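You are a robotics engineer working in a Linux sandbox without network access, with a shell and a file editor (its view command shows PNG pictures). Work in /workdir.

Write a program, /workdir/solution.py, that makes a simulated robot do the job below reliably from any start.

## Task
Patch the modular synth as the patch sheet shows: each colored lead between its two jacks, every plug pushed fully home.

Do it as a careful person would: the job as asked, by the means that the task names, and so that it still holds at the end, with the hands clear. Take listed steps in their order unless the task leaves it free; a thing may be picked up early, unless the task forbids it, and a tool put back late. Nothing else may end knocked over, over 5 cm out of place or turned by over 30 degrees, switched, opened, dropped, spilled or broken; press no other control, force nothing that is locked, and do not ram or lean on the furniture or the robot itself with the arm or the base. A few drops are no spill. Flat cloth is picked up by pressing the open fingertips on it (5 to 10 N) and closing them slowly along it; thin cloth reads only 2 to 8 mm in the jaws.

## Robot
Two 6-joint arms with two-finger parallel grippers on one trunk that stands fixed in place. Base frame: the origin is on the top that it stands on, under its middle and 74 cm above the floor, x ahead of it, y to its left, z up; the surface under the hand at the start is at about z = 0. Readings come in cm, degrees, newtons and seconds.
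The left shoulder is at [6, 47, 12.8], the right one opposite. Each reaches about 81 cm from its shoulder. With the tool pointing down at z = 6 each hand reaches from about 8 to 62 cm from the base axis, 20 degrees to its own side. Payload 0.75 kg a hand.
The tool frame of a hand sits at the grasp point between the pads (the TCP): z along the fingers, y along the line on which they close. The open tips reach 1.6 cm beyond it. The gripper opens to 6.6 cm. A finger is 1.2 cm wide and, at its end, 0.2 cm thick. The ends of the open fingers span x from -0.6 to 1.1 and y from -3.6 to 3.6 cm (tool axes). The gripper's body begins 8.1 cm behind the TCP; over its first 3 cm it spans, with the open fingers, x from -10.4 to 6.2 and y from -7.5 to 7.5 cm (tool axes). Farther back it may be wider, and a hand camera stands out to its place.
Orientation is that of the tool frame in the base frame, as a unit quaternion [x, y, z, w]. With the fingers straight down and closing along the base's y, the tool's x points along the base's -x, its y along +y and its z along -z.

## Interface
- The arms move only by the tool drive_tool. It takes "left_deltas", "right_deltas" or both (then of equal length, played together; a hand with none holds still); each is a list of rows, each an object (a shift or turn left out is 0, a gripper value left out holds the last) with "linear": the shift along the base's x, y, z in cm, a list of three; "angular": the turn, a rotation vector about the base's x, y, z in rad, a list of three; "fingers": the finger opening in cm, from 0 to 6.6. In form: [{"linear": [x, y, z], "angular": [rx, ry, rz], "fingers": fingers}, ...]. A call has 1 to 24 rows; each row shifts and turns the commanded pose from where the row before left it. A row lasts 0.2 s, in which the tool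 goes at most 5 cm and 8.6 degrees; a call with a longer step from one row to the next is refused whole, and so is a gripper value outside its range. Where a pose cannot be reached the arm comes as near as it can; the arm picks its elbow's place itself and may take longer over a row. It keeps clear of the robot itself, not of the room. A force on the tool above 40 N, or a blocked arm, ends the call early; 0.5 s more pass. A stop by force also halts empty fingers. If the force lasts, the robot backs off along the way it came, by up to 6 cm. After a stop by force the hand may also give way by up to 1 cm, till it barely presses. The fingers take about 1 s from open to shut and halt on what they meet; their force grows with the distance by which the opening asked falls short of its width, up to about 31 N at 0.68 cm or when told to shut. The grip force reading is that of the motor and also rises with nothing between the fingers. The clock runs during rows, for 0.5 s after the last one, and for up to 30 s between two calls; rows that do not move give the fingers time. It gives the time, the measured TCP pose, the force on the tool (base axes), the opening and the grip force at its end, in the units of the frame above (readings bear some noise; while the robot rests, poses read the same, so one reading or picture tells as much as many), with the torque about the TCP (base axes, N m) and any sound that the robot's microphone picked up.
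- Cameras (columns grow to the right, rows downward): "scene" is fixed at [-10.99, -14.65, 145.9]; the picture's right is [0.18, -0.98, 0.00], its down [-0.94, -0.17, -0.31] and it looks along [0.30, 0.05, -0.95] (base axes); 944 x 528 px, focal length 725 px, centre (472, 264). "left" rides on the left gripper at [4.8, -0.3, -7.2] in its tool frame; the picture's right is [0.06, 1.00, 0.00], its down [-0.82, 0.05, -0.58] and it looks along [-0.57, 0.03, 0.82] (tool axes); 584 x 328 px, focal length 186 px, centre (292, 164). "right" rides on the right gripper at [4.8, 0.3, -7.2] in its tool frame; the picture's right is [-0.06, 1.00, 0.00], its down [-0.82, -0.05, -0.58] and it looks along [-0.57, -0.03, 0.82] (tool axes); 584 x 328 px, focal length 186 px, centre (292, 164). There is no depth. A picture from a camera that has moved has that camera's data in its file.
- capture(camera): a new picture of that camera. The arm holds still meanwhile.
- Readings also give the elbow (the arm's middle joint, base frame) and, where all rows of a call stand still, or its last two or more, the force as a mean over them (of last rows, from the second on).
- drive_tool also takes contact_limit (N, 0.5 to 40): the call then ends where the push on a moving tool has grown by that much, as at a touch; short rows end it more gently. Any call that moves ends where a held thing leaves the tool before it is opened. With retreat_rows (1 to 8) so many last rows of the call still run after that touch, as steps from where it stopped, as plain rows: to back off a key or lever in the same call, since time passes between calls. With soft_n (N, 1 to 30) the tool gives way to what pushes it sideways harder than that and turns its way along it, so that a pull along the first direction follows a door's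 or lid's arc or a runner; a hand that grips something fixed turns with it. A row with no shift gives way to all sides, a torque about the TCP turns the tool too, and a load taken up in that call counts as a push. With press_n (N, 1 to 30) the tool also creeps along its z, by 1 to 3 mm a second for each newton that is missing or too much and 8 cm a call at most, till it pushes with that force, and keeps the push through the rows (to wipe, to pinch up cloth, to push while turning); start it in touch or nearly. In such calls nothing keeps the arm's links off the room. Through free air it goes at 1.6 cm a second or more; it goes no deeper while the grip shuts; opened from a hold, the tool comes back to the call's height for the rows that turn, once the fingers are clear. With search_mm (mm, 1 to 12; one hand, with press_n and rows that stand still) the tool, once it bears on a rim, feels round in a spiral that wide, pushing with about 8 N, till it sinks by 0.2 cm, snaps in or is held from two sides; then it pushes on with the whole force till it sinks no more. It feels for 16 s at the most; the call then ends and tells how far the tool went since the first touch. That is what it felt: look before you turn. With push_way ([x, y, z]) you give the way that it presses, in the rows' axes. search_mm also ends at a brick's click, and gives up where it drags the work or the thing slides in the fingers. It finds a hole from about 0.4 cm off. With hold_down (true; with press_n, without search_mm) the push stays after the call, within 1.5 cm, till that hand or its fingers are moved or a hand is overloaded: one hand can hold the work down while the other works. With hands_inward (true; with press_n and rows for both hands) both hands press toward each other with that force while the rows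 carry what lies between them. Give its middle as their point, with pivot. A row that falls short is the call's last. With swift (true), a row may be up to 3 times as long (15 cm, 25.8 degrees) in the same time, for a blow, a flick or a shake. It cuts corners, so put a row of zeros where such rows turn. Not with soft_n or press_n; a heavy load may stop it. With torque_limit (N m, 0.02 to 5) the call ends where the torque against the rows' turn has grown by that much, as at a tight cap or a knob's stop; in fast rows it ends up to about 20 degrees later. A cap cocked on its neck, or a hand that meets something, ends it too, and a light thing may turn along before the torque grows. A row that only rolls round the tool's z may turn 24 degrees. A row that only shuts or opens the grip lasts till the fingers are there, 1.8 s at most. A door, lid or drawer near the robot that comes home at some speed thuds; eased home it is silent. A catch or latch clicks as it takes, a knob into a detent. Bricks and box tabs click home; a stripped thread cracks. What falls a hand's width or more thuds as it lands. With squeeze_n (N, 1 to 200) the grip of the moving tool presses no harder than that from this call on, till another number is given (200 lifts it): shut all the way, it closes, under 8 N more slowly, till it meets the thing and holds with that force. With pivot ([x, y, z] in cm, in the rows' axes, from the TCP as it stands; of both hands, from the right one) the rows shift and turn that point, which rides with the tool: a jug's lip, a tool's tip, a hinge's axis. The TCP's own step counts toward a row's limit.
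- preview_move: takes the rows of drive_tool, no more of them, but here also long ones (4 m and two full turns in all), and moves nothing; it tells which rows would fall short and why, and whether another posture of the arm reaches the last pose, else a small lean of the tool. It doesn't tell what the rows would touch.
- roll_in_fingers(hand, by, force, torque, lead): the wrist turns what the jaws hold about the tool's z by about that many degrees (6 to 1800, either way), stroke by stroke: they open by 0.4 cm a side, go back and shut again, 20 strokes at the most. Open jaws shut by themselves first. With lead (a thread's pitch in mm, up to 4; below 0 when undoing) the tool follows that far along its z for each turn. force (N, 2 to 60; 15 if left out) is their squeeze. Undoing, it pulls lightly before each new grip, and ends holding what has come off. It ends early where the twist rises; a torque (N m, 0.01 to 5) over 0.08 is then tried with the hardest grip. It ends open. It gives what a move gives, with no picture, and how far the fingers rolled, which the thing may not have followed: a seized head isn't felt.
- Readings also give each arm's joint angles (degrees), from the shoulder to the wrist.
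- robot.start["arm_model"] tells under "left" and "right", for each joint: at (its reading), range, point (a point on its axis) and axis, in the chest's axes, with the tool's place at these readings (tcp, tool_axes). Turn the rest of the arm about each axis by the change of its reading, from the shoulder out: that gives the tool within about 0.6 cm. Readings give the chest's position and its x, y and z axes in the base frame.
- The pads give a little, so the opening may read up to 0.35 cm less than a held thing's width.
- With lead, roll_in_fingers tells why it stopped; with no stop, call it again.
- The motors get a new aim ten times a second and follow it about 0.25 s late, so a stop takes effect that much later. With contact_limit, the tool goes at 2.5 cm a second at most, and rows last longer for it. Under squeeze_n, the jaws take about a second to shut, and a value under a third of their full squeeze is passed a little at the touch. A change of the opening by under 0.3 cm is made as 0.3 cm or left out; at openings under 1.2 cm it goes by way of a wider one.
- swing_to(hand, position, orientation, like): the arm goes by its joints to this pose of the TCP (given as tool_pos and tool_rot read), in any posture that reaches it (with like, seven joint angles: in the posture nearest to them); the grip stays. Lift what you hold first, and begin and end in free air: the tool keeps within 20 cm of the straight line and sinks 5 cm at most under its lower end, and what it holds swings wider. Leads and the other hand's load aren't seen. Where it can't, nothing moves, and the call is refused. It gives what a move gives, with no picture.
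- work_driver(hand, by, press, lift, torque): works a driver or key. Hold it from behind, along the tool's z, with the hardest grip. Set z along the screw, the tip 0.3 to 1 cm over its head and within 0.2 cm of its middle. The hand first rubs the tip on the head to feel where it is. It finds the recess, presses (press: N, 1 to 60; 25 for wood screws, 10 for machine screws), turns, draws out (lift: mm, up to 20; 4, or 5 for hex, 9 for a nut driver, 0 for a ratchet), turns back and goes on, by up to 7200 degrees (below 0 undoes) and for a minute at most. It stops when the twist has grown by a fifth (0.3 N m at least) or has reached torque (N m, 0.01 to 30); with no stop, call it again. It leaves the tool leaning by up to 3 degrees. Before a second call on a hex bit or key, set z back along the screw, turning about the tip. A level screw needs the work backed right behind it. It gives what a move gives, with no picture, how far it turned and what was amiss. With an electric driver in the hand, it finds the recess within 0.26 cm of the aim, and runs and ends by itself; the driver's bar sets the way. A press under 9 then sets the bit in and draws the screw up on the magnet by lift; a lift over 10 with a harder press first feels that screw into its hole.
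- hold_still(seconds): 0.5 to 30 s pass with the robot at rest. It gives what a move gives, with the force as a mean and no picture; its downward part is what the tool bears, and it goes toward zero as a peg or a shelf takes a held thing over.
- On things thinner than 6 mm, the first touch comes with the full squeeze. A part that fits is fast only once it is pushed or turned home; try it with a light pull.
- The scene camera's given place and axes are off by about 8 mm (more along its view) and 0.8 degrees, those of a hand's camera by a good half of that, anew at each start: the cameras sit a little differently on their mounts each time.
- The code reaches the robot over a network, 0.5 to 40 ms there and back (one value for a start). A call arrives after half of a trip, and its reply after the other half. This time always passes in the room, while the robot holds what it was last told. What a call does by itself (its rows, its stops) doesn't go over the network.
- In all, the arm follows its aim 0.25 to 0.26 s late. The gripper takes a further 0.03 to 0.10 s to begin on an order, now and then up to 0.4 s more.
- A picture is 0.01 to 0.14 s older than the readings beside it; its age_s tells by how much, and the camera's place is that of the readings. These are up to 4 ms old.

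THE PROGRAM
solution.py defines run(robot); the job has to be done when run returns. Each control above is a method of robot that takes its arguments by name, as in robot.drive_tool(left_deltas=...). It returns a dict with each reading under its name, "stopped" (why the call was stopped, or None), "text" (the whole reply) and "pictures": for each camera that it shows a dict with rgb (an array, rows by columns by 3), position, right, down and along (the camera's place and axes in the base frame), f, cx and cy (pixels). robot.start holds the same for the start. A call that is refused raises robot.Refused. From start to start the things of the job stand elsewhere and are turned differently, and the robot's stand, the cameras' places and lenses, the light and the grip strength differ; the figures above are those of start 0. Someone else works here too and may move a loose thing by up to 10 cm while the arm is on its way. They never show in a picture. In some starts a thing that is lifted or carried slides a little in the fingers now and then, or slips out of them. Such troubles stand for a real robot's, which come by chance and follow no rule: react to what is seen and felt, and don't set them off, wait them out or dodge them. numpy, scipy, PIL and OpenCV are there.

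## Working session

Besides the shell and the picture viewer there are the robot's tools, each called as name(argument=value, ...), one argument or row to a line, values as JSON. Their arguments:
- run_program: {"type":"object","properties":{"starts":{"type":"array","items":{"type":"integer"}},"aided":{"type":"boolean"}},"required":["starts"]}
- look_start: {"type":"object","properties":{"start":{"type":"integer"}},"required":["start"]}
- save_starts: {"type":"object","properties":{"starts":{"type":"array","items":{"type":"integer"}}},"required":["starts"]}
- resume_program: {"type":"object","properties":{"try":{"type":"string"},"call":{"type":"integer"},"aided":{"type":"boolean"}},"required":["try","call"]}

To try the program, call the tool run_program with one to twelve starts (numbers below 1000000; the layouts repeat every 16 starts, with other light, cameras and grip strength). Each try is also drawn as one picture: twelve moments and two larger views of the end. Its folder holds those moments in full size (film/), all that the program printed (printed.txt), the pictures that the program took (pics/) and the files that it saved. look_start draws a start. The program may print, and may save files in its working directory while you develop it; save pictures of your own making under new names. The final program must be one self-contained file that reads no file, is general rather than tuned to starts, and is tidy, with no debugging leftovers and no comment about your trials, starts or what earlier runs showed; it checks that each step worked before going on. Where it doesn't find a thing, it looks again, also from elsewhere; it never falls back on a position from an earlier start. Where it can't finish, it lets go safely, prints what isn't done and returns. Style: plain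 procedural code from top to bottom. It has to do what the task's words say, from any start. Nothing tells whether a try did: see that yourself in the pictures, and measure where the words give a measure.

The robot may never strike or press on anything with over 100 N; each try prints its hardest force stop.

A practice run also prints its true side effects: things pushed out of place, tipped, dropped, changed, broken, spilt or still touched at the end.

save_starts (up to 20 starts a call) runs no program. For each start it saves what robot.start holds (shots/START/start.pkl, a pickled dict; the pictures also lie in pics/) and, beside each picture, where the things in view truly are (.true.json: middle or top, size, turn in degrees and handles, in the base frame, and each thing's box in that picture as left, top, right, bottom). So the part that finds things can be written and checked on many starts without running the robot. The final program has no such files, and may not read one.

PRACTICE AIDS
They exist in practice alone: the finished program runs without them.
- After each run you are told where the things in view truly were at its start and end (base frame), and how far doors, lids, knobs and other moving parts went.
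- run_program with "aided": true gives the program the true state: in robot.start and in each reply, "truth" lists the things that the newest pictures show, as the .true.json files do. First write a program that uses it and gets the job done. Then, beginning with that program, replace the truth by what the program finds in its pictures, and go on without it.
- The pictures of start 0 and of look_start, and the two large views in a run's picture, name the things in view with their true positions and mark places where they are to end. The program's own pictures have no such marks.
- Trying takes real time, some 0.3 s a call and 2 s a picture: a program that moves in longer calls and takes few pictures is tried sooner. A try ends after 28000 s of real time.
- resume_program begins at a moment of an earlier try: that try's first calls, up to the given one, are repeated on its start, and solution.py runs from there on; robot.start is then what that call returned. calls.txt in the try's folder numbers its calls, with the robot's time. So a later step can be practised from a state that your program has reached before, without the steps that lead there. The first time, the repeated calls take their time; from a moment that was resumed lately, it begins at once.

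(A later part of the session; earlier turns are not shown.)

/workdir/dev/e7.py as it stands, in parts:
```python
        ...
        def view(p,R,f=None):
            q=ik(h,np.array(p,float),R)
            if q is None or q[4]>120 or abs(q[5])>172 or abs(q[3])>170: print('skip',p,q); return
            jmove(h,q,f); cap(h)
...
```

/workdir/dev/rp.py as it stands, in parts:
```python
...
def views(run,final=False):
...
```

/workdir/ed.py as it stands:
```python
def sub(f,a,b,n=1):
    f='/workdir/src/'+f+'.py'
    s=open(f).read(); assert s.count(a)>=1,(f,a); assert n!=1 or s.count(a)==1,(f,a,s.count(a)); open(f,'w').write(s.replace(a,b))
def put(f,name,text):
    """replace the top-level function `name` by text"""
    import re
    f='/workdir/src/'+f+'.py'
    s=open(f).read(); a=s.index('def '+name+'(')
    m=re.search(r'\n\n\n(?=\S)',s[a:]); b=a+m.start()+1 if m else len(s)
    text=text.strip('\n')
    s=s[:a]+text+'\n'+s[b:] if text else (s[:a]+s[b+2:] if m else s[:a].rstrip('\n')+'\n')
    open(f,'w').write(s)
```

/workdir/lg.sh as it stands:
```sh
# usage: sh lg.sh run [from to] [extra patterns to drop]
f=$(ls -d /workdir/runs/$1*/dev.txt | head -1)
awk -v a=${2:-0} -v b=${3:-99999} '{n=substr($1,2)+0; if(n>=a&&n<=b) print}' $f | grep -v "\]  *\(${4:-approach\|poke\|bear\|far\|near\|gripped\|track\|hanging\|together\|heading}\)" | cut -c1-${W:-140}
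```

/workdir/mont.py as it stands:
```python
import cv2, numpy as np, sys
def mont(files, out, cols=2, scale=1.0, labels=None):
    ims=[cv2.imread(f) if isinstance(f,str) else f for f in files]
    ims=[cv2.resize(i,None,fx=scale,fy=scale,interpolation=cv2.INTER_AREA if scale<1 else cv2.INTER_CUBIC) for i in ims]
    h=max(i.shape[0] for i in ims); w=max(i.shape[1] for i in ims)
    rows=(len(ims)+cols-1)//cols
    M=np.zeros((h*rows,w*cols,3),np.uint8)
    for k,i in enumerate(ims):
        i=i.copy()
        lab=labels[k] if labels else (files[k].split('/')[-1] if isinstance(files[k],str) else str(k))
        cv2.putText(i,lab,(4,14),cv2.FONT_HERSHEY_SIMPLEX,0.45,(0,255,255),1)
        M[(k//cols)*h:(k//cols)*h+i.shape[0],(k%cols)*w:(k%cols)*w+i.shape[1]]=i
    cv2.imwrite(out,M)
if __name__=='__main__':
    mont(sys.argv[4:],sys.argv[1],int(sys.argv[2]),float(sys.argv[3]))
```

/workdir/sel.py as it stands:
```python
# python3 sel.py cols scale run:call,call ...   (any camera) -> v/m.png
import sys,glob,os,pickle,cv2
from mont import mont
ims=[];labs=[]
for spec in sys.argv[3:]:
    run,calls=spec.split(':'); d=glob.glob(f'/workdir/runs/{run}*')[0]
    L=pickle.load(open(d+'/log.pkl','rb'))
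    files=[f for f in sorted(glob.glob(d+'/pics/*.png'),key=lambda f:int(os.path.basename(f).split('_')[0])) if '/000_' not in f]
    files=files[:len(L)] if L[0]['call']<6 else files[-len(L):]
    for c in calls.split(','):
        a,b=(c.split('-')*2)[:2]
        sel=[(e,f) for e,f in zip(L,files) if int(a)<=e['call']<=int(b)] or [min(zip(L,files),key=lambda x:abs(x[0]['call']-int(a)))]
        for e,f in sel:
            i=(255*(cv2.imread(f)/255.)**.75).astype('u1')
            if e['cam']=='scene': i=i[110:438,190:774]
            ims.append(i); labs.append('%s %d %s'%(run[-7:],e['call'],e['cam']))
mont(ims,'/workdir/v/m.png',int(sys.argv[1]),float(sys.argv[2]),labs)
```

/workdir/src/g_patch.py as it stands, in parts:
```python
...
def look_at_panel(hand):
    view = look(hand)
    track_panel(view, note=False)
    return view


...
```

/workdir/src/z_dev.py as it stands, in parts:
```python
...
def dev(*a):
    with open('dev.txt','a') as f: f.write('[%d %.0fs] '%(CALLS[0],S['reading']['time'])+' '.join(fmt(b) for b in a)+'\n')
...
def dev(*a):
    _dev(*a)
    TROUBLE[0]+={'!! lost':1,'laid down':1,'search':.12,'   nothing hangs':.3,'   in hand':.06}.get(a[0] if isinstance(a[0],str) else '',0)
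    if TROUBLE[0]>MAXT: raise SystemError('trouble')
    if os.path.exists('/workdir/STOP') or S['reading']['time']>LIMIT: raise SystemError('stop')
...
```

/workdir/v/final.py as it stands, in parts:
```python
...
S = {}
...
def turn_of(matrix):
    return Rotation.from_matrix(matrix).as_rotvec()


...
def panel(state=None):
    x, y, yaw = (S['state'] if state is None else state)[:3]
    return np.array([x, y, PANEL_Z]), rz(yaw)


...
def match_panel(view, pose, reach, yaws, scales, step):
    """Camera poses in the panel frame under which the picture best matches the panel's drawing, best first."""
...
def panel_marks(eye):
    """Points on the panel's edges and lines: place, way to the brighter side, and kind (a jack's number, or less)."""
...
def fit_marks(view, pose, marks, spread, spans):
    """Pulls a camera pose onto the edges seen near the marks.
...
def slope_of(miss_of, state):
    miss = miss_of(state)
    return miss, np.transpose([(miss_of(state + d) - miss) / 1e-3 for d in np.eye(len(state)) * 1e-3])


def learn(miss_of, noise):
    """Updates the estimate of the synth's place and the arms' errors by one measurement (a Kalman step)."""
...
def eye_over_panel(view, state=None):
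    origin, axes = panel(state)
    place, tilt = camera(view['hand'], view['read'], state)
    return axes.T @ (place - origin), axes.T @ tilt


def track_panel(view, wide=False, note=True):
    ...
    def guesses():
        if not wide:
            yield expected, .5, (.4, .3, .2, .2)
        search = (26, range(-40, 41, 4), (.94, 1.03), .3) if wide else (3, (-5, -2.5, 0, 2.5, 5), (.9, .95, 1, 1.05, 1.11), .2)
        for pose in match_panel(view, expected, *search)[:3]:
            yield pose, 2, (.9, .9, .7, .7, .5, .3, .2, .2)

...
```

```bash
cd /workdir; ls runs/031_start17 runs/031_start17/film | head -50; for k in 17 20 22 29; do echo "-- $k"; python3 sm.py 031_start$k; cat runs/031_start$k/printed.txt; done
```

```text
runs/031_start17:
calls.txt
ck
dev.txt
film
film.png
log.pkl
pics
printed.txt
solution.py

runs/031_start17/film:
00_0s.png
01_61s.png
02_122s.png
03_180s.png
04_267s.png
05_375s.png
06_506s.png
07_595s.png
08_709s.png
09_797s.png
10_954s.png
11_1011s.png
-- 17
34 48s blue  v2: srchL1 pickL [L 36]
49 78s blue L v2: D hh pickR [R 40 z0.2 q1.0]
67 108s blue L R v2: [L 32] IN
101 146s blue R v1: [R 36 z0.5 q1.0] IN
134 182s blue  v0: home:-0.01 home:-0.02
174 228s yellow  v2: srchL2 pickL [L 34]
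189 246s yellow L v2: D hh pickR [R 36]
208 278s yellow L R v2: [L 30] IN
242 314s yellow R v1: [R 33] IN
282 356s yellow  v0: home:-0.00 home:0.11
321 401s red  v2: srchL0 srchL0 srchR0 srchR2 pickR [R 35]
348 429s red R v2: D hhhhhh pickL [L 34]
374 476s red R L v2: [R 34] IN
403 506s red L v1: [L 33] IN
443 548s red  v0: home:-0.02 home:-0.01
483 595s orange  v2: srchL2 pickL [L 34]
500 616s orange L v2: D hh pickR [R 31]
518 647s orange L R v2: [L 36] IN
568 701s orange R v1: [R 30] IN
596 733s orange  v0: home:0.05 home:-0.03
654 797s green  v2: srchR2 pickR [R 34]
669 815s green R v2: D hhhhhh pickL [L 34]
700 862s green R L v2: [R 33] IN
738 901s green L v1: [L 33] IN
773 937s green  v0: home:-0.01 home:0.02
813 982s inspect v0:
-- 20
36 52s blue  v2: srchL0 srchL2 pickL [L 36]
55 84s blue L v2: D hhhhh pickR pickR [R 42 z0.4 q0.9]
81 129s blue L R v2: [L 31] IN
110 159s blue R v1: [R 39] IN
144 195s blue  v0: home:-0.04 home:0.01
182 239s yellow  v2: srchL2 pickL [L 34]
196 257s yellow L v2: D 0 hh pickR pickR [R 37]
223 303s yellow L R v2: [L 35] miss [L 34] IN
279 360s yellow R v1: [R 36] IN
317 400s yellow  v0: home:-0.05 home:0.02
353 442s red  v2: srchL0 srchL0 srchR0 srchR2 pickR [R 36 z0.9 q0.8]
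380 471s red R v2: D hh pickL [L 35 z0.3 q1.0]
398 502s red R L v2: [R 33] IN
427 533s red L v1: [L 32] IN
468 578s red  v0: home:0.02 home:-0.05
512 629s orange  v2: srchL2 pickL [L 34]
528 652s orange L v2: D hhhhhhh pickR [R 35]
558 704s orange L R v2: [L 35] IN
597 744s orange R v1: [R 32] IN
627 777s orange  v0: home:-0.02 home:0.01
664 820s green  v2: srchR2 pickR [R 37]
680 841s green R v2: D hh pickL [L 34]
698 871s green R L v2: [R 33] IN
737 911s green L v1: [L 33] IN
765 942s green  v0: home:-0.03 home:-0.03
804 987s inspect v0:
-- 22
32 44s blue  v2: srchL0 srchL2 pickL [L 35]
51 75s blue L v2: D hh pickR [R 34]
72 108s blue L R v2: [L 34] IN
111 150s blue R v1: [R 31] IN
139 182s blue  v0: home:-0.01 home:-0.00
182 230s yellow  v2: srchL2 pickL [L 34]
197 251s yellow L v2: D hh pickR [R 31]
216 283s yellow L R v2: [L 32] IN
245 314s yellow R v1: [R 35] IN
290 361s yellow  v0: home:-0.00 home:0.04
325 403s red  v2: srchL0 srchL0 srchR0 srchR2 pickR [R 34 z1.2 q0.8]
353 431s red R v2: D hhhhhhh pickL [L 36]
382 482s red R L v2: [R 35] IN
410 512s red L v1: [L 34] IN
455 559s red  v0: home:0.03 home:-0.00
496 606s orange  v2: srchL2 pickL [L 31]
515 629s orange L v2: D hh pickR [R 35]
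534 661s orange L R v2: [L 30] IN
574 704s orange R v1: [R 34] IN
601 734s orange  v0: home:0.06 home:0.00
640 781s green  v2: srchR2 pickR [R 35]
655 799s green R v2: D hhhhhh pickL [L 36]
685 846s green R L v2: [R 27] IN
712 874s green L v1: [L 34] miss [L 32] IN
788 950s green  v0: home:0.04 home:0.01
836 1003s inspect v0:
-- 29
32 43s blue  v2: srchL0 srchL2 pickL [L 34]
52 77s blue L v2: D hh pickR [R 36]
73 110s blue L R v2: [L 35] IN
112 151s blue R v1: [R 34] IN
145 188s blue  v0: home:0.05 home:0.01
185 234s yellow  v2: srchL2 pickL [L 36]
200 252s yellow L v2: D hh pickR [R 33]
219 284s yellow L R v2: [L 35] miss [L 35] IN
297 361s yellow R v1: [R 24] IN
327 394s yellow  v0: home:0.03 home:0.01
364 437s red  v2: srchL0 srchL0 srchR0 srchR2 pickR [R 35]
391 464s red R v2: D hhhhhhh pickL pickL [L 34]
422 516s red R L v2: [R 31] IN
456 552s red L v1: [L 34] miss [L 34] IN
535 632s red  v0: home:-0.01 home:-0.01
574 676s orange  v2: srchL2 pickL [L 39]
589 696s orange L v2: D hh pickR [R 34]
609 730s orange L R v2: [L 35] IN
644 769s orange R v1: [R 31] IN
678 806s orange  v0: home:0.03 home:-0.02
719 855s green  v2: srchR2 pickR [R 32]
735 874s green R v2: D hh D hh pickL [L 38]
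763 922s green R L v2: [R 31] IN
795 955s green L v1: [L 34] IN
830 991s green  v0: home:0.00 home:-0.01
866 1033s inspect v0:
```

run_program(
  starts=[32,35,39,40,41,42,43,44],
  aided=true,
)

```text
start 32: the program ran to its end; ended at 1004 s after 819 calls; force stops 0; side effects: none; picture: runs/032_start32/film.png
truly, at the start (base frame, cm): yellow patch lead middle [40.0, 25.9, 0.8]; yellow plug middle [38.0, 38.7, 0.7], turned -180.0 degrees; yellow plug middle [42.1, 38.7, 0.7], turned 179.0 degrees; green patch lead middle [35.7, -48.3, 0.4]; green plug middle [23.8, -53.6, 0.7], turned -75.0 degrees; green plug middle [22.7, -49.7, 0.7], turned -74.0 degrees; red patch lead middle [36.3, -43.0, 0.6]; red plug middle [23.4, -45.4, 0.7], turned -90.0 degrees; red plug middle [23.4, -40.6, 0.7], turned -99.0 degrees; blue patch lead middle [29.9, 24.5, 0.6]; blue plug middle [30.5, 37.5, 0.7], turned 168.0 degrees; blue plug middle [34.7, 36.6, 0.7], turned 164.0 degrees; orange patch lead middle [43.9, 23.8, 0.5]; orange plug middle [46.5, 36.6, 0.7], turned 158.0 degrees; orange plug middle [50.5, 35.0, 0.7], turned 155.0 degrees; modular synth middle [31.3, -9.3, 3.8], turned -100.0 degrees
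truly, at the end (base frame, cm): yellow patch lead middle [37.7, -0.9, 14.9]; yellow plug middle [31.6, -0.5, 6.3], turned -67.0 degrees; yellow plug middle [32.2, 3.0, 6.3], turned -60.0 degrees; green patch lead middle [31.3, -5.7, 14.6]; green plug middle [24.4, -15.2, 6.3], turned 7.0 degrees; green plug middle [28.0, 5.5, 6.3], turned -45.0 degrees; red patch lead middle [36.8, -5.8, 15.1]; red plug middle [30.4, -7.4, 6.3], turned -74.0 degrees; red plug middle [31.0, -3.9, 6.3], turned -39.0 degrees; blue patch lead middle [34.5, -17.9, 15.3]; blue plug middle [28.0, -21.2, 6.3], turned -57.0 degrees; blue plug middle [29.8, -10.8, 6.3], turned -76.0 degrees; orange patch lead middle [30.5, -22.5, 16.1]; orange plug middle [23.2, -22.1, 6.3], turned -52.0 degrees; orange plug middle [28.9, -16.0, 6.3], turned -90.0 degrees
truly, parts that move: yellow mailer tuck flap turns from 90 (shut) to 0 (open) degrees: -0 at the start, -0 to -0 on the way, -0 at the end

start 35: the program ran to its end; ended at 962 s after 784 calls; force stops 0; side effects: none; picture: runs/032_start35/film.png
truly, at the start (base frame, cm): yellow patch lead middle [39.2, 40.9, 0.7]; yellow plug middle [37.8, 53.7, 0.7], turned 180.0 degrees; yellow plug middle [41.9, 53.7, 0.7], turned 178.0 degrees; green patch lead middle [36.8, -37.5, 0.6]; green plug middle [23.8, -38.0, 0.7], turned -97.0 degrees; green plug middle [24.3, -33.7, 0.7], turned -101.0 degrees; red patch lead middle [38.4, -26.7, 0.6]; red plug middle [25.3, -26.9, 0.7], turned -99.0 degrees; red plug middle [25.9, -22.6, 0.7], turned -103.0 degrees; blue patch lead middle [30.5, 41.2, 0.6]; blue plug middle [27.8, 54.0, 0.7], turned -177.0 degrees; blue plug middle [32.1, 54.2, 0.7], turned 179.0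 degrees; orange patch lead middle [41.5, 40.4, 0.7]; orange plug middle [46.2, 52.6, 0.7], turned 147.0 degrees; orange plug middle [49.8, 50.4, 0.7], turned 148.0 degrees; modular synth middle [33.5, 8.1, 3.8], turned -86.0 degrees
truly, at the end (base frame, cm): yellow patch lead middle [37.5, 16.9, 15.1]; yellow plug middle [31.7, 16.7, 6.3], turned -46.0 degrees; yellow plug middle [31.5, 20.2, 6.3], turned -35.0 degrees; green patch lead middle [32.2, 12.0, 15.0]; green plug middle [28.1, 0.7, 6.3], turned -1.0 degrees; green plug middle [26.8, 21.7, 6.3], turned -60.0 degrees; red patch lead middle [37.9, 12.4, 15.5]; red plug middle [32.2, 9.7, 6.3], turned -38.0 degrees; red plug middle [31.9, 13.2, 6.3], turned -33.0 degrees; blue patch lead middle [38.9, 0.6, 14.8]; blue plug middle [33.1, -4.2, 6.3], turned -36.0 degrees; blue plug middle [32.4, 6.3, 6.3], turned -60.0 degrees; orange patch lead middle [35.8, -5.2, 15.8]; orange plug middle [28.6, -6.3, 6.3], turned -45.0 degrees; orange plug middle [32.7, 1.0, 6.3], turned -75.0 degrees

start 39: the program ran to its end; ended at 994 s after 795 calls; force stops 0; side effects: none; picture: runs/032_start39/film.png
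truly, at the start (base frame, cm): yellow patch lead middle [40.2, 35.9, 0.6]; yellow plug middle [38.0, 48.7, 0.7], turned 180.0 degrees; yellow plug middle [42.4, 48.8, 0.7], turned 176.0 degrees; green patch lead middle [33.0, -39.1, 0.6]; green plug middle [20.8, -43.6, 0.7], turned -79.0 degrees; green plug middle [20.0, -39.4, 0.7], turned -83.0 degrees; red patch lead middle [35.5, -28.3, 0.6]; red plug middle [22.5, -29.4, 0.7], turned -95.0 degrees; red plug middle [22.9, -25.1, 0.7], turned -99.0 degrees; blue patch lead middle [27.2, 38.2, 0.6]; blue plug middle [26.4, 51.2, 0.7], turned 174.0 degrees; blue plug middle [30.7, 50.8, 0.7], turned 170.0 degrees; orange patch lead middle [47.8, 33.8, 0.6]; orange plug middle [46.4, 46.7, 0.7], turned 176.0 degrees; orange plug middle [50.8, 46.5, 0.7], turned 172.0 degrees; modular synth middle [29.6, 1.5, 3.8], turned -81.0 degrees
truly, at the end (base frame, cm): yellow patch lead middle [33.0, 11.4, 14.7]; yellow plug middle [27.0, 9.9, 6.3], turned -52.0 degrees; yellow plug middle [26.5, 13.4, 6.3], turned -47.0 degrees; green patch lead middle [27.9, 5.1, 15.1]; green plug middle [25.0, -6.4, 6.3], turned -3.0 degrees; green plug middle [21.6, 14.4, 6.3], turned -44.0 degrees; red patch lead middle [33.9, 5.7, 15.1]; red plug middle [28.1, 3.0, 6.3], turned -38.0 degrees; red plug middle [27.6, 6.5, 6.3], turned -38.0 degrees; blue patch lead middle [35.7, -5.3, 14.9]; blue plug middle [30.4, -10.8, 6.3], turned -28.0 degrees; blue plug middle [28.7, -0.4, 6.3], turned -57.0 degrees; orange patch lead middle [33.2, -11.4, 15.9]; orange plug middle [26.1, -13.3, 6.3], turned -49.0 degrees; orange plug middle [29.5, -5.6, 6.3], turned -66.0 degrees

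start 40: the program ran to its end; ended at 990 s after 805 calls; force stops 0; side effects: none; picture: runs/032_start40/film.png
truly, at the start (base frame, cm): yellow patch lead middle [40.2, 25.9, 0.6]; yellow plug middle [38.0, 38.7, 0.7], turned 180.0 degrees; yellow plug middle [42.4, 38.8, 0.7], turned 176.0 degrees; green patch lead middle [37.0, -50.0, 0.6]; green plug middle [24.4, -53.3, 0.7], turned -85.0 degrees; green plug middle [24.0, -49.1, 0.7], turned -88.0 degrees; red patch lead middle [37.4, -43.1, 0.5]; red plug middle [24.4, -42.0, 0.7], turned -105.0 degrees; red plug middle [25.5, -37.8, 0.7], turned -109.0 degrees; blue patch lead middle [32.3, 26.7, 0.6]; blue plug middle [27.1, 38.7, 0.7], turned -166.0 degrees; blue plug middle [31.4, 39.8, 0.7], turned -171.0 degrees; orange patch lead middle [55.1, 30.4, 0.6]; orange plug middle [46.6, 40.3, 0.7], turned -149.0 degrees; orange plug middle [50.4, 42.6, 0.7], turned -154.0 degrees; modular synth middle [30.5, -6.4, 3.8], turned -105.0 degrees
truly, at the end (base frame, cm): yellow patch lead middle [37.8, 1.6, 14.8]; yellow plug middle [31.6, 2.4, 6.3], turned -68.0 degrees; yellow plug middle [32.5, 5.8, 6.3], turned -72.0 degrees; green patch lead middle [30.7, -2.6, 14.5]; green plug middle [23.1, -11.7, 6.3], turned -27.0 degrees; green plug middle [28.5, 8.6, 6.3], turned -78.0 degrees; red patch lead middle [36.3, -3.7, 15.0]; red plug middle [29.8, -4.4, 6.3], turned -52.0 degrees; red plug middle [30.7, -1.0, 6.3], turned -59.0 degrees; blue patch lead middle [33.4, -15.0, 14.7]; blue plug middle [26.2, -17.9, 6.3], turned -52.0 degrees; blue plug middle [28.9, -7.8, 6.3], turned -83.0 degrees; orange patch lead middle [29.1, -19.4, 15.4]; orange plug middle [21.3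, -18.4, 6.3], turned -53.0 degrees; orange plug middle [27.5, -12.8, 6.3], turned -91.0 degrees
truly, parts that move: yellow mailer tuck flap turns from 90 (shut) to 0 (open) degrees: -0 at the start, -0 to -0 on the way, -0 at the end

start 41: the program ran to its end; ended at 1034 s after 850 calls; force stops 0; side effects: none; picture: runs/032_start41/film.png
truly, at the start (base frame, cm): yellow patch lead middle [40.2, 35.9, 0.6]; yellow plug middle [38.0, 48.7, 0.7], turned 180.0 degrees; yellow plug middle [42.4, 48.8, 0.7], turned 176.0 degrees; green patch lead middle [34.5, -42.1, 0.6]; green plug middle [21.5, -43.1, 0.7], turned -95.0 degrees; green plug middle [21.8, -38.8, 0.7], turned -99.0 degrees; red patch lead middle [35.7, -31.1, 0.6]; red plug middle [22.8, -33.1, 0.7], turned -91.0 degrees; red plug middle [22.8, -28.7, 0.7], turned -95.0 degrees; blue patch lead middle [25.5, 36.0, 0.6]; blue plug middle [24.0, 49.0, 0.7], turned 177.0 degrees; blue plug middle [28.3, 48.8, 0.7], turned 173.0 degrees; orange patch lead middle [48.1, 38.2, 0.6]; orange plug middle [46.3, 51.1, 0.7], turned 178.0 degrees; orange plug middle [50.7, 51.0, 0.7], turned 174.0 degrees; modular synth middle [30.0, -0.4, 3.8], turned -89.0 degrees
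truly, at the end (base frame, cm): yellow patch lead middle [34.8, 8.9, 14.7]; yellow plug middle [28.7, 8.4, 6.3], turned -60.0 degrees; yellow plug middle [28.6, 11.9, 6.3], turned -56.0 degrees; green patch lead middle [29.2, 3.4, 14.6]; green plug middle [24.4, -7.5, 6.3], turned -6.0 degrees; green plug middle [24.0, 13.5, 6.3], turned -64.0 degrees; red patch lead middle [34.8, 3.8, 15.1]; red plug middle [28.8, 1.4, 6.3], turned -41.0 degrees; red plug middle [28.7, 4.9, 6.3], turned -39.0 degrees; blue patch lead middle [35.3, -8.1, 14.4]; blue plug middle [29.1, -12.6, 6.3], turned -54.0 degrees; blue plug middle [28.9, -2.1, 6.3], turned -60.0 degrees; orange patch lead middle [32.0, -13.8, 15.5]; orange plug middle [24.5, -14.5, 6.3], turned -52.0 degrees; orange plug middle [29.0, -7.4, 6.3], turned -72.0 degrees
truly, parts that move: yellow mailer tuck flap turns from 90 (shut) to 0 (open) degrees: -0 at the start, -0 to -0 on the way, -0 at the end

start 42: the program ran to its end; ended at 1056 s after 862 calls; force stops 0; side effects: none; picture: runs/032_start42/film.png
truly, at the start (base frame, cm): yellow patch lead middle [40.2, 35.9, 0.6]; yellow plug middle [38.0, 48.7, 0.7], turned 180.0 degrees; yellow plug middle [42.4, 48.8, 0.7], turned 176.0 degrees; green patch lead middle [35.6, -39.9, 0.6]; green plug middle [23.1, -43.7, 0.7], turned -83.0 degrees; green plug middle [22.5, -39.6, 0.7], turned -86.0 degrees; red patch lead middle [36.4, -33.2, 0.6]; red plug middle [23.4, -34.3, 0.7], turned -95.0 degrees; red plug middle [23.7, -30.1, 0.7], turned -98.0 degrees; blue patch lead middle [30.3, 39.6, 0.6]; blue plug middle [26.9, 52.2, 0.7], turned -175.0 degrees; blue plug middle [31.3, 52.6, 0.7], turned -179.0 degrees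; orange patch lead middle [50.6, 38.7, 0.6]; orange plug middle [47.6, 51.4, 0.7], turned -176.0 degrees; orange plug middle [52.0, 51.7, 0.7], turned 179.0 degrees; modular synth middle [30.3, 0.7, 3.8], turned -103.0 degrees
truly, at the end (base frame, cm): yellow patch lead middle [37.4, 8.9, 14.6]; yellow plug middle [31.1, 9.5, 6.3], turned -69.0 degrees; yellow plug middle [31.9, 12.9, 6.3], turned -69.0 degrees; green patch lead middle [29.9, 4.8, 15.4]; green plug middle [23.1, -4.8, 6.3], turned -20.0 degrees; green plug middle [27.8, 15.6, 6.3], turned -67.0 degrees; red patch lead middle [35.9, 3.4, 15.2]; red plug middle [29.6, 2.7, 6.3], turned -58.0 degrees; red plug middle [30.4, 6.1, 6.3], turned -52.0 degrees; blue patch lead middle [33.0, -8.0, 15.4]; blue plug middle [26.4, -11.0, 6.3], turned -64.0 degrees; blue plug middle [28.8, -0.8, 6.3], turned -79.0 degrees; orange patch lead middle [23.8, -7.0, 16.8]; orange plug middle [27.6, -5.9, 6.3], turned -126.0 degrees; orange plug middle [21.5, -11.6, 6.3], turned -7.0 degrees

start 43: the program ran to its end; ended at 975 s after 807 calls; force stops 0; side effects: none; picture: runs/032_start43/film.png
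truly, at the start (base frame, cm): yellow patch lead middle [40.2, 25.9, 0.6]; yellow plug middle [38.0, 38.7, 0.7], turned 180.0 degrees; yellow plug middle [42.4, 38.8, 0.7], turned 175.0 degrees; green patch lead middle [37.8, -50.6, 0.6]; green plug middle [24.9, -53.1, 0.7], turned -88.0 degrees; green plug middle [24.8, -48.8, 0.7], turned -93.0 degrees; red patch lead middle [36.1, -36.2, 0.6]; red plug middle [23.7, -40.1, 0.7], turned -82.0 degrees; red plug middle [23.0, -35.8, 0.7], turned -87.0 degrees; blue patch lead middle [19.5, 28.3, 0.6]; blue plug middle [19.2, 41.4, 0.7], turned 172.0 degrees; blue plug middle [23.5, 40.8, 0.7], turned 168.0 degrees; orange patch lead middle [49.9, 25.0, 0.6]; orange plug middle [45.5, 37.3, 0.7], turned -170.0 degrees; orange plug middle [49.8, 38.1, 0.7], turned -174.0 degrees; modular synth middle [31.4, -5.5, 3.8], turned -90.0 degrees
truly, at the end (base frame, cm): yellow patch lead middle [36.3, 3.9, 14.8]; yellow plug middle [30.2, 3.2, 6.3], turned -57.0 degrees; yellow plug middle [30.2, 6.8, 6.3], turned -54.0 degrees; green patch lead middle [30.5, -1.7, 14.7]; green plug middle [25.6, -12.5, 6.3], turned -8.0 degrees; green plug middle [25.6, 8.5, 6.3], turned -58.0 degrees; red patch lead middle [36.3, -1.6, 15.0]; red plug middle [30.2, -3.8, 6.3], turned -41.0 degrees; red plug middle [30.2, -0.3, 6.3], turned -42.0 degrees; blue patch lead middle [36.4, -13.1, 14.8]; blue plug middle [30.2, -17.8, 6.3], turned -41.0 degrees; blue plug middle [30.2, -7.3, 6.3], turned -66.0 degrees; orange patch lead middle [33.0, -18.8, 15.8]; orange plug middle [25.6, -19.5, 6.3], turned -48.0 degrees; orange plug middle [30.2, -12.5, 6.3], turned -76.0 degrees

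start 44: the program ran to its end; ended at 972 s after 807 calls; force stops 0; side effects: none; picture: runs/032_start44/film.png
truly, at the start (base frame, cm): yellow patch lead middle [40.2, 30.9, 0.6]; yellow plug middle [38.0, 43.7, 0.7], turned 180.0 degrees; yellow plug middle [42.4, 43.8, 0.7], turned 175.0 degrees; green patch lead middle [38.7, -44.8, 0.6]; green plug middle [25.8, -46.9, 0.7], turned -90.0 degrees; green plug middle [25.8, -42.6, 0.7], turned -94.0 degrees; red patch lead middle [38.4, -32.9, 0.6]; red plug middle [25.8, -36.0, 0.7], turned -86.0 degrees; red plug middle [25.4, -31.7, 0.7], turned -90.0 degrees; blue patch lead middle [26.2, 31.3, 0.6]; blue plug middle [27.6, 44.2, 0.7], turned 165.0 degrees; blue plug middle [31.7, 43.1, 0.7], turned 160.0 degrees; orange patch lead middle [50.4, 33.0, 0.6]; orange plug middle [45.6, 45.1, 0.7], turned -168.0 degrees; orange plug middle [49.9, 46.0, 0.7], turned -173.0 degrees; modular synth middle [33.6, 0.7, 3.8], turned -94.0 degrees
truly, at the end (base frame, cm): yellow patch lead middle [39.1, 9.7, 14.7]; yellow plug middle [33.0, 9.6, 6.3], turned -66.0 degrees; yellow plug middle [33.2, 13.0, 6.3], turned -59.0 degrees; green patch lead middle [32.7, 4.7, 15.1]; green plug middle [27.3, -5.8, 6.3], turned -8.0 degrees; green plug middle [28.8, 15.1, 6.3], turned -64.0 degrees; red patch lead middle [38.7, 4.7, 15.2]; red plug middle [32.5, 2.6, 6.3], turned -46.0 degrees; red plug middle [32.8, 6.1, 6.3], turned -41.0 degrees; blue patch lead middle [37.9, -7.5, 14.8]; blue plug middle [31.5, -11.4, 6.3], turned -51.0 degrees; blue plug middle [32.3, -0.9, 6.3], turned -70.0 degrees; orange patch lead middle [34.4, -12.6, 15.6]; orange plug middle [26.8, -12.8, 6.3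], turned -55.0 degrees; orange plug middle [31.9, -6.2, 6.3], turned -75.0 degrees
```

```bash
cd /workdir; for k in 32 35 39 40 41 42 43 44; do echo "-- $k"; python3 sm.py 032_start$k | grep -E "miss|!|LOST|LAY|MOVED|<|none|noheading|tog| 0 |z[0-9]|pick. pick|D.*D|home:0\.[1-9]|None|\[. (2|4)" ; cat runs/032_start$k/printed.txt; done
```

```text
-- 32
103 150s blue R v1: [R 33] miss [R 32] IN
260 334s yellow R v1: [R 29] IN
515 649s orange L R v2: [L 33] miss [L 33] IN
679 829s green R v2: D hhhh pickL pickL pickL [L 37]
-- 35
52 84s blue L v2: D hh pickR pickR [R 39]
200 258s yellow L v2: D hh pickR pickR [R 34]
221 294s yellow L R v2: tog0.5 [L 35] IN
-- 39
205 266s yellow L v2: D hhhhh pickR [R 27]
340 431s red  v2: srchL0 srchL0 srchR0 srchR2 pickR [R 33 z1.5 q0.8]
657 819s green R v2: D hhh pickL [L 39 z0.3 q1.0]
-- 40
347 425s red R v2: D hhh pickL LOST LEFT
-- 41
 MOVED [ MOVED [-0.76
57 91s blue L v2: D hh pickR [R 28]
77 123s blue L R v2: [L 34] miss [L 34] IN
291 364s yellow R v1: [R 29] IN
412 513s red R L v2: [R 32] miss [R 33] IN
751 916s green L v1: [L 36] miss [L 34] IN
-- 42
57 93s blue L v2: D hhh pickR [R 38 z0.3 q1.0]
78 129s blue L R v2: [L 32] miss [L 29] IN
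223 288s yellow L v2: D hhh pickR [R 23]
273 355s yellow R v1: [R 27] IN
550 677s orange L v2: D hhh pickR pickR [R 30 z0.3 q1.0]
578 719s orange L R v2: [L 35] miss [L 34] IN
631 775s orange R v1: [R 27 z0.4 q1.0] IN
-- 43
255 322s yellow R v1: [R 32] miss [R 32] IN
378 451s red R v2: D hhhhh pickL [L 35 z0.4 q1.0]
659 790s green R v2: D hhhhhhh pickL [L 36 z0.4 q1.0]
-- 44
114 160s blue R v1: [R 34] miss [R 32] IN
281 353s yellow R v1: [R 29] IN
```

```bash
cd /workdir; cat t33.py; python3 t33.py 031 032 2>&1 | tail -40
```

```text
import pickle,glob,sys,numpy as np
np.set_printoptions(suppress=True,precision=1)
for d in sorted(glob.glob('runs/02[0356]*')):
    try: L=pickle.load(open(d+'/log.pkl','rb'))
    except Exception: continue
    last={}
    for e in L:
        for t in e['truth'] or []:
            if t['name'].endswith('patch lead') or t['name'] in('modular synth','patch sheet'):
                c=np.array(t['centre']); n=t['name']
                if n in last and np.linalg.norm(c-last[n][0])>2.5 and last[n][0][2]<4.5 and c[2]<4.5 and (n.split()[0]!=e.get('colour') or not(e['held'] or last[n][2]) and e['call']-last[n][1]<5):
                    print(d[5:],n,last[n][1],'->',e['call'],last[n][0],c,'working on',e.get('colour'))
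                last[n]=c,e['call'],bool(e['held'])
020_start0 modular synth 677 -> 683 [31.3 -9.3  3.8] [27.6 -4.2  3.8] working on orange
023_start3 orange patch lead 669 -> 672 [41.8 40.1  0.5] [39.5 43.4  0.5] working on yellow
026_start2 blue patch lead 620 -> 623 [ 12.4 -32.    4.1] [ 10.8 -29.4   1.6] working on yellow
026_start2 blue patch lead 759 -> 761 [ 12.6 -30.1   1.9] [ 15.4 -31.7   1.6] working on yellow
026_start2 yellow patch lead 972 -> 978 [ 14.1 -27.9   1.9] [ 16.7 -27.    2. ] working on red
026_start3 orange patch lead 193 -> 196 [41.5 40.4  0.9] [39.1 43.7  0.6] working on yellow
026_start4 green patch lead 655 -> 657 [ 36.7 -38.    2. ] [ 29.2 -25.    0.7] working on red
```

```bash
cd /workdir; sh lg.sh 032_start40 340 400 "track\|poke\|approach" | cut -c1-200; echo; sh lg.sh 032_start41 0 36 NOTHING; echo; python3 sm.py 032_start42 200 330; python3 sel.py 4 0.68 032_start40:356-385
```

```text
[341 419s]    near ([ 23.92 -42.21   0.47] [-0.96  0.27  0.04]) 0.92
[343 422s]    gripped 1.25
[347 425s]    in hand right [-0.06 -0.02  1.27] 34.75 0.00 0.83 1.25
[347 425s] == checkpoint red ['right'] ['OSC RAMP', 'FILTER IN']
[347 425s] dangle right 85 [  5.5   0.  -34. ] [ 69.05 -23.9   73.5    6.94 106.13 -12.58]
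[353 442s]    hanging ([ 13.69 -18.58  10.37] [ 0.07 -0.09 -0.99]) 7.19 [ 12.64 -23.33  44.08]
[355 446s]    hanging ([ 13.84 -16.04  10.32] [ 0.09  0.02 -1.  ]) 7.14 [ 12.62 -23.38  44.12]
[357 450s]    hanging ([ 13.74 -14.7   10.47] [ 0.08  0.07 -0.99]) 7.29 [ 12.62 -23.38  44.12]
[357 450s] pick left ([ 13.74 -14.7   10.47] [ 0.08  0.07 -0.99]) (0.00 35 [0.17 0.98 0.08])
[359 452s]    far ([ 13.52 -15.1   10.11] [ 0.06  0.05 -1.  ]) 1.00
[361 454s]    near ([ 13.57 -15.04  10.24] [ 0.07  0.12 -0.99]) 0.78
[363 457s]    gripped 0.00
[364 458s] !! lost left 0.00
[365 459s] == checkpoint red ['right'] ['OSC RAMP', 'FILTER IN']
[366 464s] dangle right 85 [  5.5   0.  -34. ] [ 69.05 -23.9   73.5    6.94 106.13 -12.58]
[372 478s]    hanging ([ 13.28 -16.69  10.15] [ 0.07  0.06 -1.  ]) 6.96 [ 12.53 -23.54  44.04]
[374 482s]    hanging ([ 13.43 -16.2   10.4 ] [ 0.07  0.04 -1.  ]) 7.21 [ 12.51 -23.59  44.08]
[374 482s] pick left ([ 13.43 -16.2   10.4 ] [ 0.07  0.04 -1.  ]) (0.00 35 [0.17 0.98 0.05])
[376 484s]    far ([ 13.34 -17.07  10.04] [ 0.07  0.07 -1.  ]) 1.00
[379 487s]    near ([ 13.4  -17.1   10.01] [ 0.07  0.08 -0.99]) 1.00
[381 489s]    gripped 1.25
[385 492s]    in hand left [0.33 0.01 0.87] 34.73 0.01 1.00 1.25
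[385 492s] == checkpoint red ['right', 'left'] ['OSC RAMP', 'FILTER IN']
[385 492s] heading right FILTER IN -10.04
[385 492s] together 2.14 6.80 3.26
[395 502s]    in hand right [-0.05 -0.02  1.22] 34.67 0.00 1.00 1.25

[3 6s]       track True 14 0.99 [-0.85 -0.13  0.12] [-0.8   1.41  1.09]
[5 9s]       track False 10 0.91 [ 0.03 -0.18 -0.02] [-0.13  0.01  0.04]
[7 11s]       track False 8 0.92 [0.04 0.02 0.08] [-0.17  0.17  0.05]
[9 13s]       track False 12 0.96 [-0.01 -0.01  0.04] [-0.16  0.1   0.06]
[11 16s]       track False 13 0.94 [ 0.02 -0.03  0.01] [-0.16 -0.18  0.07]
[13 19s]       track False 11 0.95 [ 0.06  0.03 -0.01] [-0.08 -0.07 -0.02]
[15 21s]       track False 13 0.93 [ 0.02 -0.01  0.01] [-0.11 -0.08 -0.02]
[17 24s]       track False 13 0.94 [-0.07 -0.03 -0.02] [-0.03 -0.02 -0.02]
[22 34s]       track True 8 0.69 [ 0.18 -6.89 -0.02] [0.9  1.9  1.63]
[22 34s] !! moved [ 0.18 -6.89]
[24 37s]       track True 9 0.85 [-0.76  7.03  0.12] [ 0.23 -0.23 -0.35]
[24 37s] !! moved [-0.76  7.03]
[26 39s]       track False 8 0.90 [ 0.3  -0.21  0.08] [0.72 0.46 0.17]
[28 42s]       track False 12 0.95 [-0.15 -0.33 -0.  ] [0.15 0.13 0.14]
[30 45s]       track False 13 0.95 [ 0.19  0.05 -0.03] [-0.07 -0.03 -0.13]
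[32 47s]       track False 11 0.94 [ 0.02 -0.01 -0.02] [ 0.02 -0.05  0.08]
[34 50s]       track False 13 0.92 [ 0.07 -0.02  0.04] [ 0.09  0.04 -0.11]
[36 52s]       track False 13 0.96 [-0.02 -0.03 -0.04] [-0.06  0.01  0.08]

 home:-0.03
208 270s yellow  v2: srchL2 pickL [L 33]
223 288s yellow L v2: D hhh pickR [R 23]
246 326s yellow L R v2: [L 35] IN
273 355s yellow R v1: [R 27] IN
328 414s yellow  v0:
```

View /workdir/v/m.png

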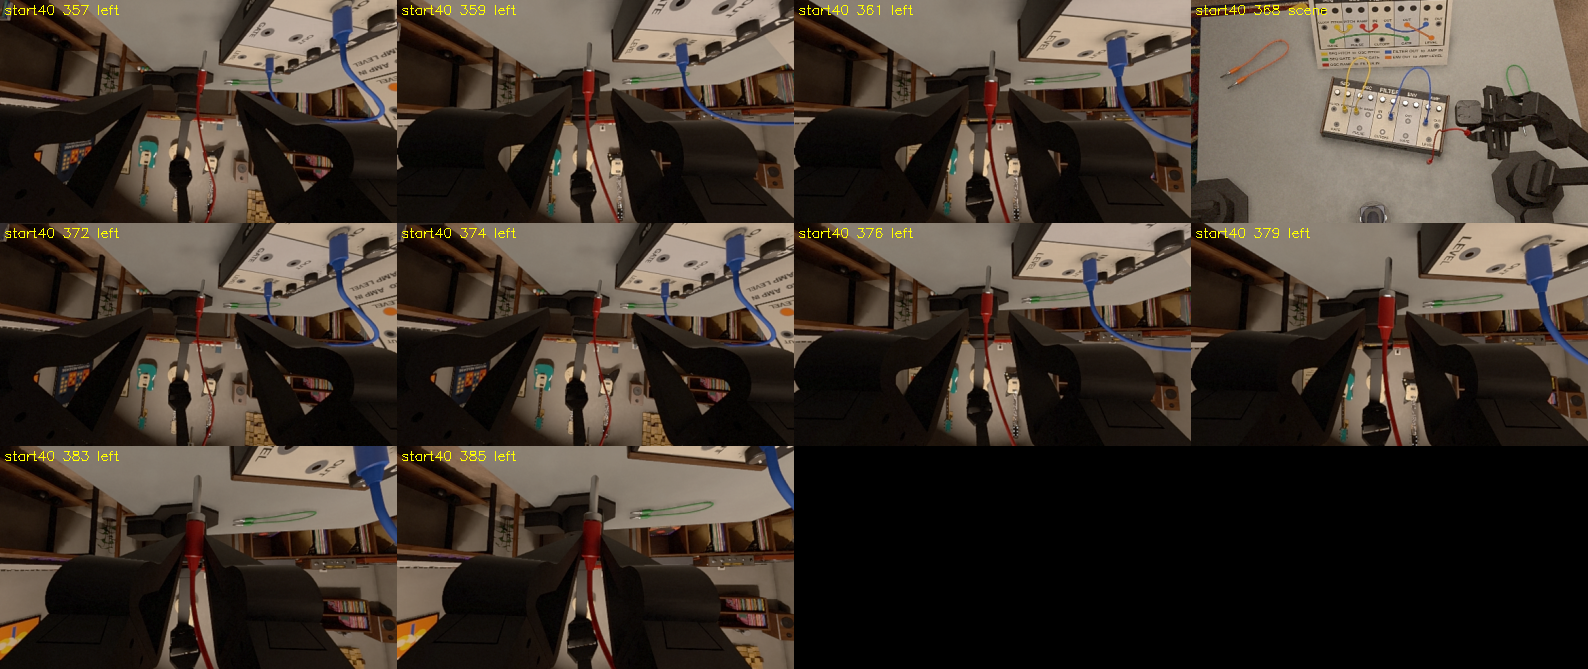

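```bash
cd /workdir; sed -i "s#glob.glob('runs/02\[0356\]\*')#[g for r in sys.argv[1:] for g in glob.glob('runs/'+r+'*')]#" t33.py; python3 t33.py 029 031 032; cat > t54.py <<'E'
# change of the grip between checks of the same plug in the same hand
import re,glob,sys
for f in sorted(g for r in sys.argv[1:] for g in glob.glob(f'runs/{r}*/dev.txt')):
    last={}; out=[]; poked={}
    for l in open(f):
        call=l[1:l.index(' ')]; t=l.split('] ',1)[1].strip()
        if t.startswith('pick'): last.pop(t.split()[1],None)
        if t.startswith('poke'): poked[h]=True
        if t.startswith('in hand'):
            h=t.split()[2]; n=[float(x) for x in re.findall(r'-?\d+\.\d*',t)]
            if h in last and not poked.get(h):
                d=[a-b for a,b in zip(n,last[h])]
                if max(abs(d[0]),abs(d[2]))>.3 or abs(d[3])>4.5: out.append('%s %s dx%.2f dz%.2f dl%.0f'%(call,h[0],d[0],d[2],d[3]))
            last[h]=n; poked[h]=False
    print(f[5:-8],out)
E
python3 t54.py 029 031 032; grep -l "left the tool" runs/0[23]*/dev.txt
```

```text
031_start20 green patch lead 380 -> 382 [ 36.7 -38.    2. ] [ 26.  -28.2   0.7] working on red
031_start29 orange patch lead 200 -> 202 [45.3 29.   1.2] [42.  28.4  0.4] working on yellow
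032_start35 orange patch lead 200 -> 203 [41.4 40.5  1. ] [38.6 45.1  0.6] working on yellow
029_start15 ['807 r dx-0.19 dz0.41 dl-5', '846 l dx-0.12 dz0.33 dl-3']
029_start2 ['428 l dx-0.06 dz0.32 dl-2', '732 l dx-0.15 dz0.43 dl-3']
031_start17 ['253 r dx-0.13 dz0.37 dl-3', '749 l dx-0.06 dz0.30 dl-1']
031_start20 ['91 l dx-0.20 dz0.35 dl-5', '439 l dx-0.12 dz0.31 dl-2', '608 r dx-0.10 dz0.31 dl-2']
031_start22 ['695 r dx-0.15 dz0.26 dl-7']
031_start29 ['123 r dx-0.11 dz0.35 dl-2', '308 r dx-0.08 dz0.36 dl-9', '656 r dx-0.13 dz0.37 dl-3', '806 l dx-0.21 dz0.31 dl-4']
032_start32 ['114 r dx-0.16 dz0.37 dl-3', '271 r dx-0.14 dz0.37 dl-3', '599 r dx-0.11 dz0.32 dl-2', '745 l dx-0.12 dz0.36 dl-3']
032_start35 ['129 r dx-0.17 dz0.43 dl-3', '675 r dx-0.19 dz0.28 dl-7']
032_start39 ['688 r dx-0.21 dz0.34 dl-5', '718 l dx-0.24 dz0.57 dl-5']
032_start40 ['122 r dx0.08 dz-0.33 dl2']
032_start41 ['171 r dx-0.04 dz-0.05 dl6', '302 r dx-0.09 dz0.32 dl-2', '732 r dx-0.17 dz0.31 dl-4']
032_start42 []
032_start43 ['266 r dx-0.11 dz0.32 dl-2', '590 r dx-0.09 dz0.31 dl-2', '732 l dx-0.13 dz0.38 dl-2']
032_start44 []
runs/020_start0/dev.txt
runs/023_start3/dev.txt
runs/025_start0/dev.txt
runs/026_start15/dev.txt
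runs/026_start2/dev.txt
runs/027_start15/dev.txt
runs/027_start2/dev.txt
runs/028_start15/dev.txt
```

```bash
cd /workdir; cp -r src old/src_032; python3 - <<'E'
from ed import *
put('c_panel','track_panel','''
def find_panel(view, expected, wide):
    """The first good fit of the camera's pose near the expected one or, with wide, the best one anywhere; or None."""
    def fit(guess, spread=2., spans=(.9, .9, .7, .7, .5, .3, .2, .2)):
        return fit_marks(view, guess, panel_marks(guess[0]), spread, spans)

    def merit(found):
        return found[3] * (found[2] + 10)

    if wide:
        fits = [fit(pose) for pose in match_panel(view, expected, 26, range(-40, 41, 4), (.94, 1.03), .3)[:3]]
        # The modules look alike, so the match may be off by one.
        place, axes = max(fits, key=merit)[0]
        best = max(fits + [fit((place + [0, shift, 0], axes)) for shift in (-7, -3.5, 3.5, 7)], key=merit)
        return best if best[3] > .62 and best[2] >= 6 else None
    found = fit(expected, .5, (.4, .3, .2, .2))
    if found[3] > .62 and found[2] >= 2:
        return found
    guesses = match_panel(view, expected, 3, (-5, -2.5, 0, 2.5, 5), (.9, .95, 1, 1.05, 1.11), .2)[:3]
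    return next((found for found in map(fit, guesses) if found[3] > .62 and found[2] >= 2), None)


def track_panel(view, wide=False, note=True):
    """Finds the panel in a picture. Sets the picture's pose by it and, with note, learns from it."""
    expected = eye_over_panel(view)
    found = find_panel(view, expected, wide) if expected[0][2] > 1.5 else None
    if found is None:
        return False
    pose, information, jacks, share = found

    def miss_of(state):
        place, axes = eye_over_panel(view, state)
        return np.r_[place - pose[0], turn_of(axes @ pose[1].T)]

    miss, slope = slope_of(miss_of, S['state'])
    moved = np.any(np.abs(miss[:2]) > 1.2 + 3 * np.sqrt(np.diag(slope @ S['doubt'] @ slope.T))[:2])
    dev('      track', wide, jacks, share, miss[:3], np.degrees(miss[3:]))
    if note and moved:
        dev('!! moved', miss[:2])
        if jacks < 4:
            return False
        S['doubt'][:3], S['doubt'][:, :3] = 0, 0
        S['doubt'][:3, :3] = np.diag([20., 20., 30.]) ** 2
    if note:
        learn(miss_of, np.linalg.inv(information + np.eye(6)) + np.diag(np.repeat([.12, .005], 3) ** 2))
    origin, axes = panel()
    view['pose'] = origin + axes @ pose[0], axes @ pose[1]
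    return True
''')
E
cat > t55.py <<'E'
# panel finding with the synth's estimate put off by up to 10 cm
from dev.rp import *
import sys,time,collections
rng=np.random.default_rng(0); R=collections.Counter(); t0=time.time()
for run in sys.argv[2:]:
    for k,v in enumerate(views(run,True)):
        if (k%int(sys.argv[1]) and v['call']>36): continue
        true=eye_over_panel(v)
        if true[0][2]<1.5 or abs(true[0][1])>30: continue
        ok=find_panel(v,true,False)
        if ok is None: continue
        kind='cal' if v['call']<=36 else 'close' if true[0][2]<16 else 'far'
        a=rng.uniform(0,6.28); r=rng.uniform(3,10); keep=S['state'].copy()
        S['state']=keep+np.r_[r*np.cos(a),r*np.sin(a),rng.uniform(-10,10),np.zeros(24)]
        ex=eye_over_panel(v)
        for wide in (False,True):
            f=find_panel(v,ex,wide)
            res='none' if f is None else 'right' if np.linalg.norm(f[0][0]-ok[0][0])<1 else 'WRONG'
            R[kind,wide,res]+=1
            if res=='WRONG': print(run,v['call'],kind,wide,'jacks %d share %.2f | true %d %.2f'%(f[2],f[3],ok[2],ok[3]),f[0][0]-ok[0][0])
        S['state']=keep
print(sorted(R.items()),time.time()-t0)
E
(timeout 550 python3 t55.py 4 032_start41 032_start32 > v/a.txt 2>&1 &); timeout 550 python3 t55.py 4 032_start42 031_start20; sleep 15; cat v/a.txt
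```

```text
032_start42 3 cal False jacks 8 share 0.65 | true 12 0.93 [0.08 6.89 0.08]
032_start42 13 cal False jacks 6 share 0.74 | true 11 0.94 [ 0.01 -7.01  0.01]
032_start42 15 cal False jacks 8 share 0.64 | true 12 0.89 [ 0.01 -6.95  0.01]
032_start42 22 cal False jacks 8 share 0.67 | true 14 0.97 [0.04 6.86 0.04]
032_start42 26 cal False jacks 4 share 0.64 | true 7 0.92 [-0.18  6.83 -0.17]
032_start42 34 cal False jacks 8 share 0.68 | true 13 0.93 [ 0.07  6.86 -0.09]
031_start20 34 cal False jacks 8 share 0.73 | true 13 0.94 [-0.06  6.83 -0.08]
031_start20 146 close False jacks 7 share 0.64 | true 13 0.87 [ 0.   -7.04  0.02]
031_start20 286 close False jacks 2 share 0.96 | true 5 0.92 [-0.03  6.82  0.12]
[(('cal', False, 'WRONG'), 7), (('cal', False, 'none'), 20), (('cal', False, 'right'), 4), (('cal', True, 'right'), 31), (('close', False, 'WRONG'), 2), (('close', False, 'none'), 48), (('close', False, 'right'), 11), (('close', True, 'none'), 20), (('close', True, 'right'), 41), (('far', False, 'none'), 1), (('far', True, 'none'), 1)] 110.29610681533813
032_start41 13 cal False jacks 6 share 0.77 | true 11 0.94 [ 0.02 -7.01  0.02]
032_start41 92 close False jacks 2 share 0.70 | true 7 0.94 [-0.05 -6.96  0.02]
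032_start41 191 close False jacks 7 share 0.64 | true 12 0.89 [-0.01 -7.04  0.03]
032_start41 497 close False jacks 4 share 0.66 | true 7 0.76 [-0.01  7.02  0.03]
032_start41 532 close False jacks 7 share 0.63 | true 13 0.82 [-0.01  6.99  0.02]
032_start32 9 cal False jacks 7 share 0.76 | true 11 0.95 [-0.01  6.99  0.03]
032_start32 32 cal False jacks 7 share 0.76 | true 12 0.97 [-0.05  6.89 -0.08]
032_start32 162 close False jacks 7 share 0.64 | true 12 0.90 [-0.02 -7.03  0.03]
032_start32 412 close False jacks 5 share 0.71 | true 8 0.81 [-0.02  6.99  0.  ]
[(('cal', False, 'WRONG'), 3), (('cal', False, 'none'), 21), (('cal', False, 'right'), 6), (('cal', True, 'right'), 30), (('close', False, 'WRONG'), 6), (('close', False, 'none'), 49), (('close', False, 'right'), 9), (('close', True, 'none'), 14), (('close', True, 'right'), 50)] 112.06317138671875
```

```bash
cd /workdir; python3 - <<'E'
from ed import *
put('c_panel','find_panel','''
def find_panel(view, expected, wide):
    """The best fit of the camera's pose near the expected one or, with wide, anywhere; None unless it is good."""
    def fit(guess, spread=2., spans=(.9, .9, .7, .7, .5, .3, .2, .2)):
        return fit_marks(view, guess, panel_marks(guess[0]), spread, spans)

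    def merit(found):
        return found[3] * (found[2] + 10)

    def good(found):
        return found[3] > .62 and found[2] >= (6 if wide else 2)

    best = fit(expected, .5, (.4, .3, .2, .2))
    if wide or not good(best):
        search = (26, range(-40, 41, 4), (.94, 1.03), .3) if wide else NEAR_SEARCH
        best = max([best] + [fit(pose) for pose in match_panel(view, expected, *search)[:3]], key=merit)
    # The modules look alike, so a match may be off by one.
    rival = max((fit((best[0][0] + [0, shift, 0], best[0][1])) for shift in (-7, 7)), key=merit)
    best = rival if merit(rival) > 1.18 * merit(best) and rival[2] > 3 else best
    return best if good(best) else None
'''.replace('''        search = (26, range(-40, 41, 4), (.94, 1.03), .3) if wide else NEAR_SEARCH
''','''        search = (26, range(-40, 41, 4), (.94, 1.03), .3) if wide else (
            3, (-5, -2.5, 0, 2.5, 5), (.9, .95, 1, 1.05, 1.11), .2)
'''))
E
cat > t56.py <<'E'
# no false module shifts in unperturbed views?
from dev.rp import *
import sys,time,collections
R=collections.Counter(); t0=time.time()
for run in sys.argv[1:]:
    for k,v in enumerate(views(run,True)):
        true=eye_over_panel(v)
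        if true[0][2]<1.5 or abs(true[0][1])>36: continue
        f=find_panel(v,true,False)
        if f is None:
            f=find_panel(v,true,True); res='none' if f is None else 'wide'
        else: res='ok'
        if f is not None and np.linalg.norm(f[0][0]-true[0])>1.5: res='WRONG'; print(run,v['call'],f[2],f[3],f[0][0]-true[0],true[0])
        R[res]+=1
print(sorted(R.items()),time.time()-t0)
E
(timeout 550 python3 t55.py 4 032_start41 032_start32 032_start42 031_start20 > v/a.txt 2>&1 &); timeout 550 python3 t56.py 029_start15 032_start41 031_start20 032_start42; sleep 5; cat v/a.txt
```

```text
[('none', 111), ('ok', 566)] 198.8729281425476
```

```bash
cd /workdir; sleep 30; cat v/a.txt
```

```text
032_start42 314 close False jacks 4 share 0.62 | true 5 0.86 [0.02 3.56 0.  ]
[(('cal', False, 'none'), 36), (('cal', False, 'right'), 25), (('cal', True, 'right'), 61), (('close', False, 'WRONG'), 1), (('close', False, 'none'), 76), (('close', False, 'right'), 48), (('close', True, 'none'), 34), (('close', True, 'right'), 91), (('far', False, 'none'), 1), (('far', True, 'none'), 1)] 218.16894149780273
```

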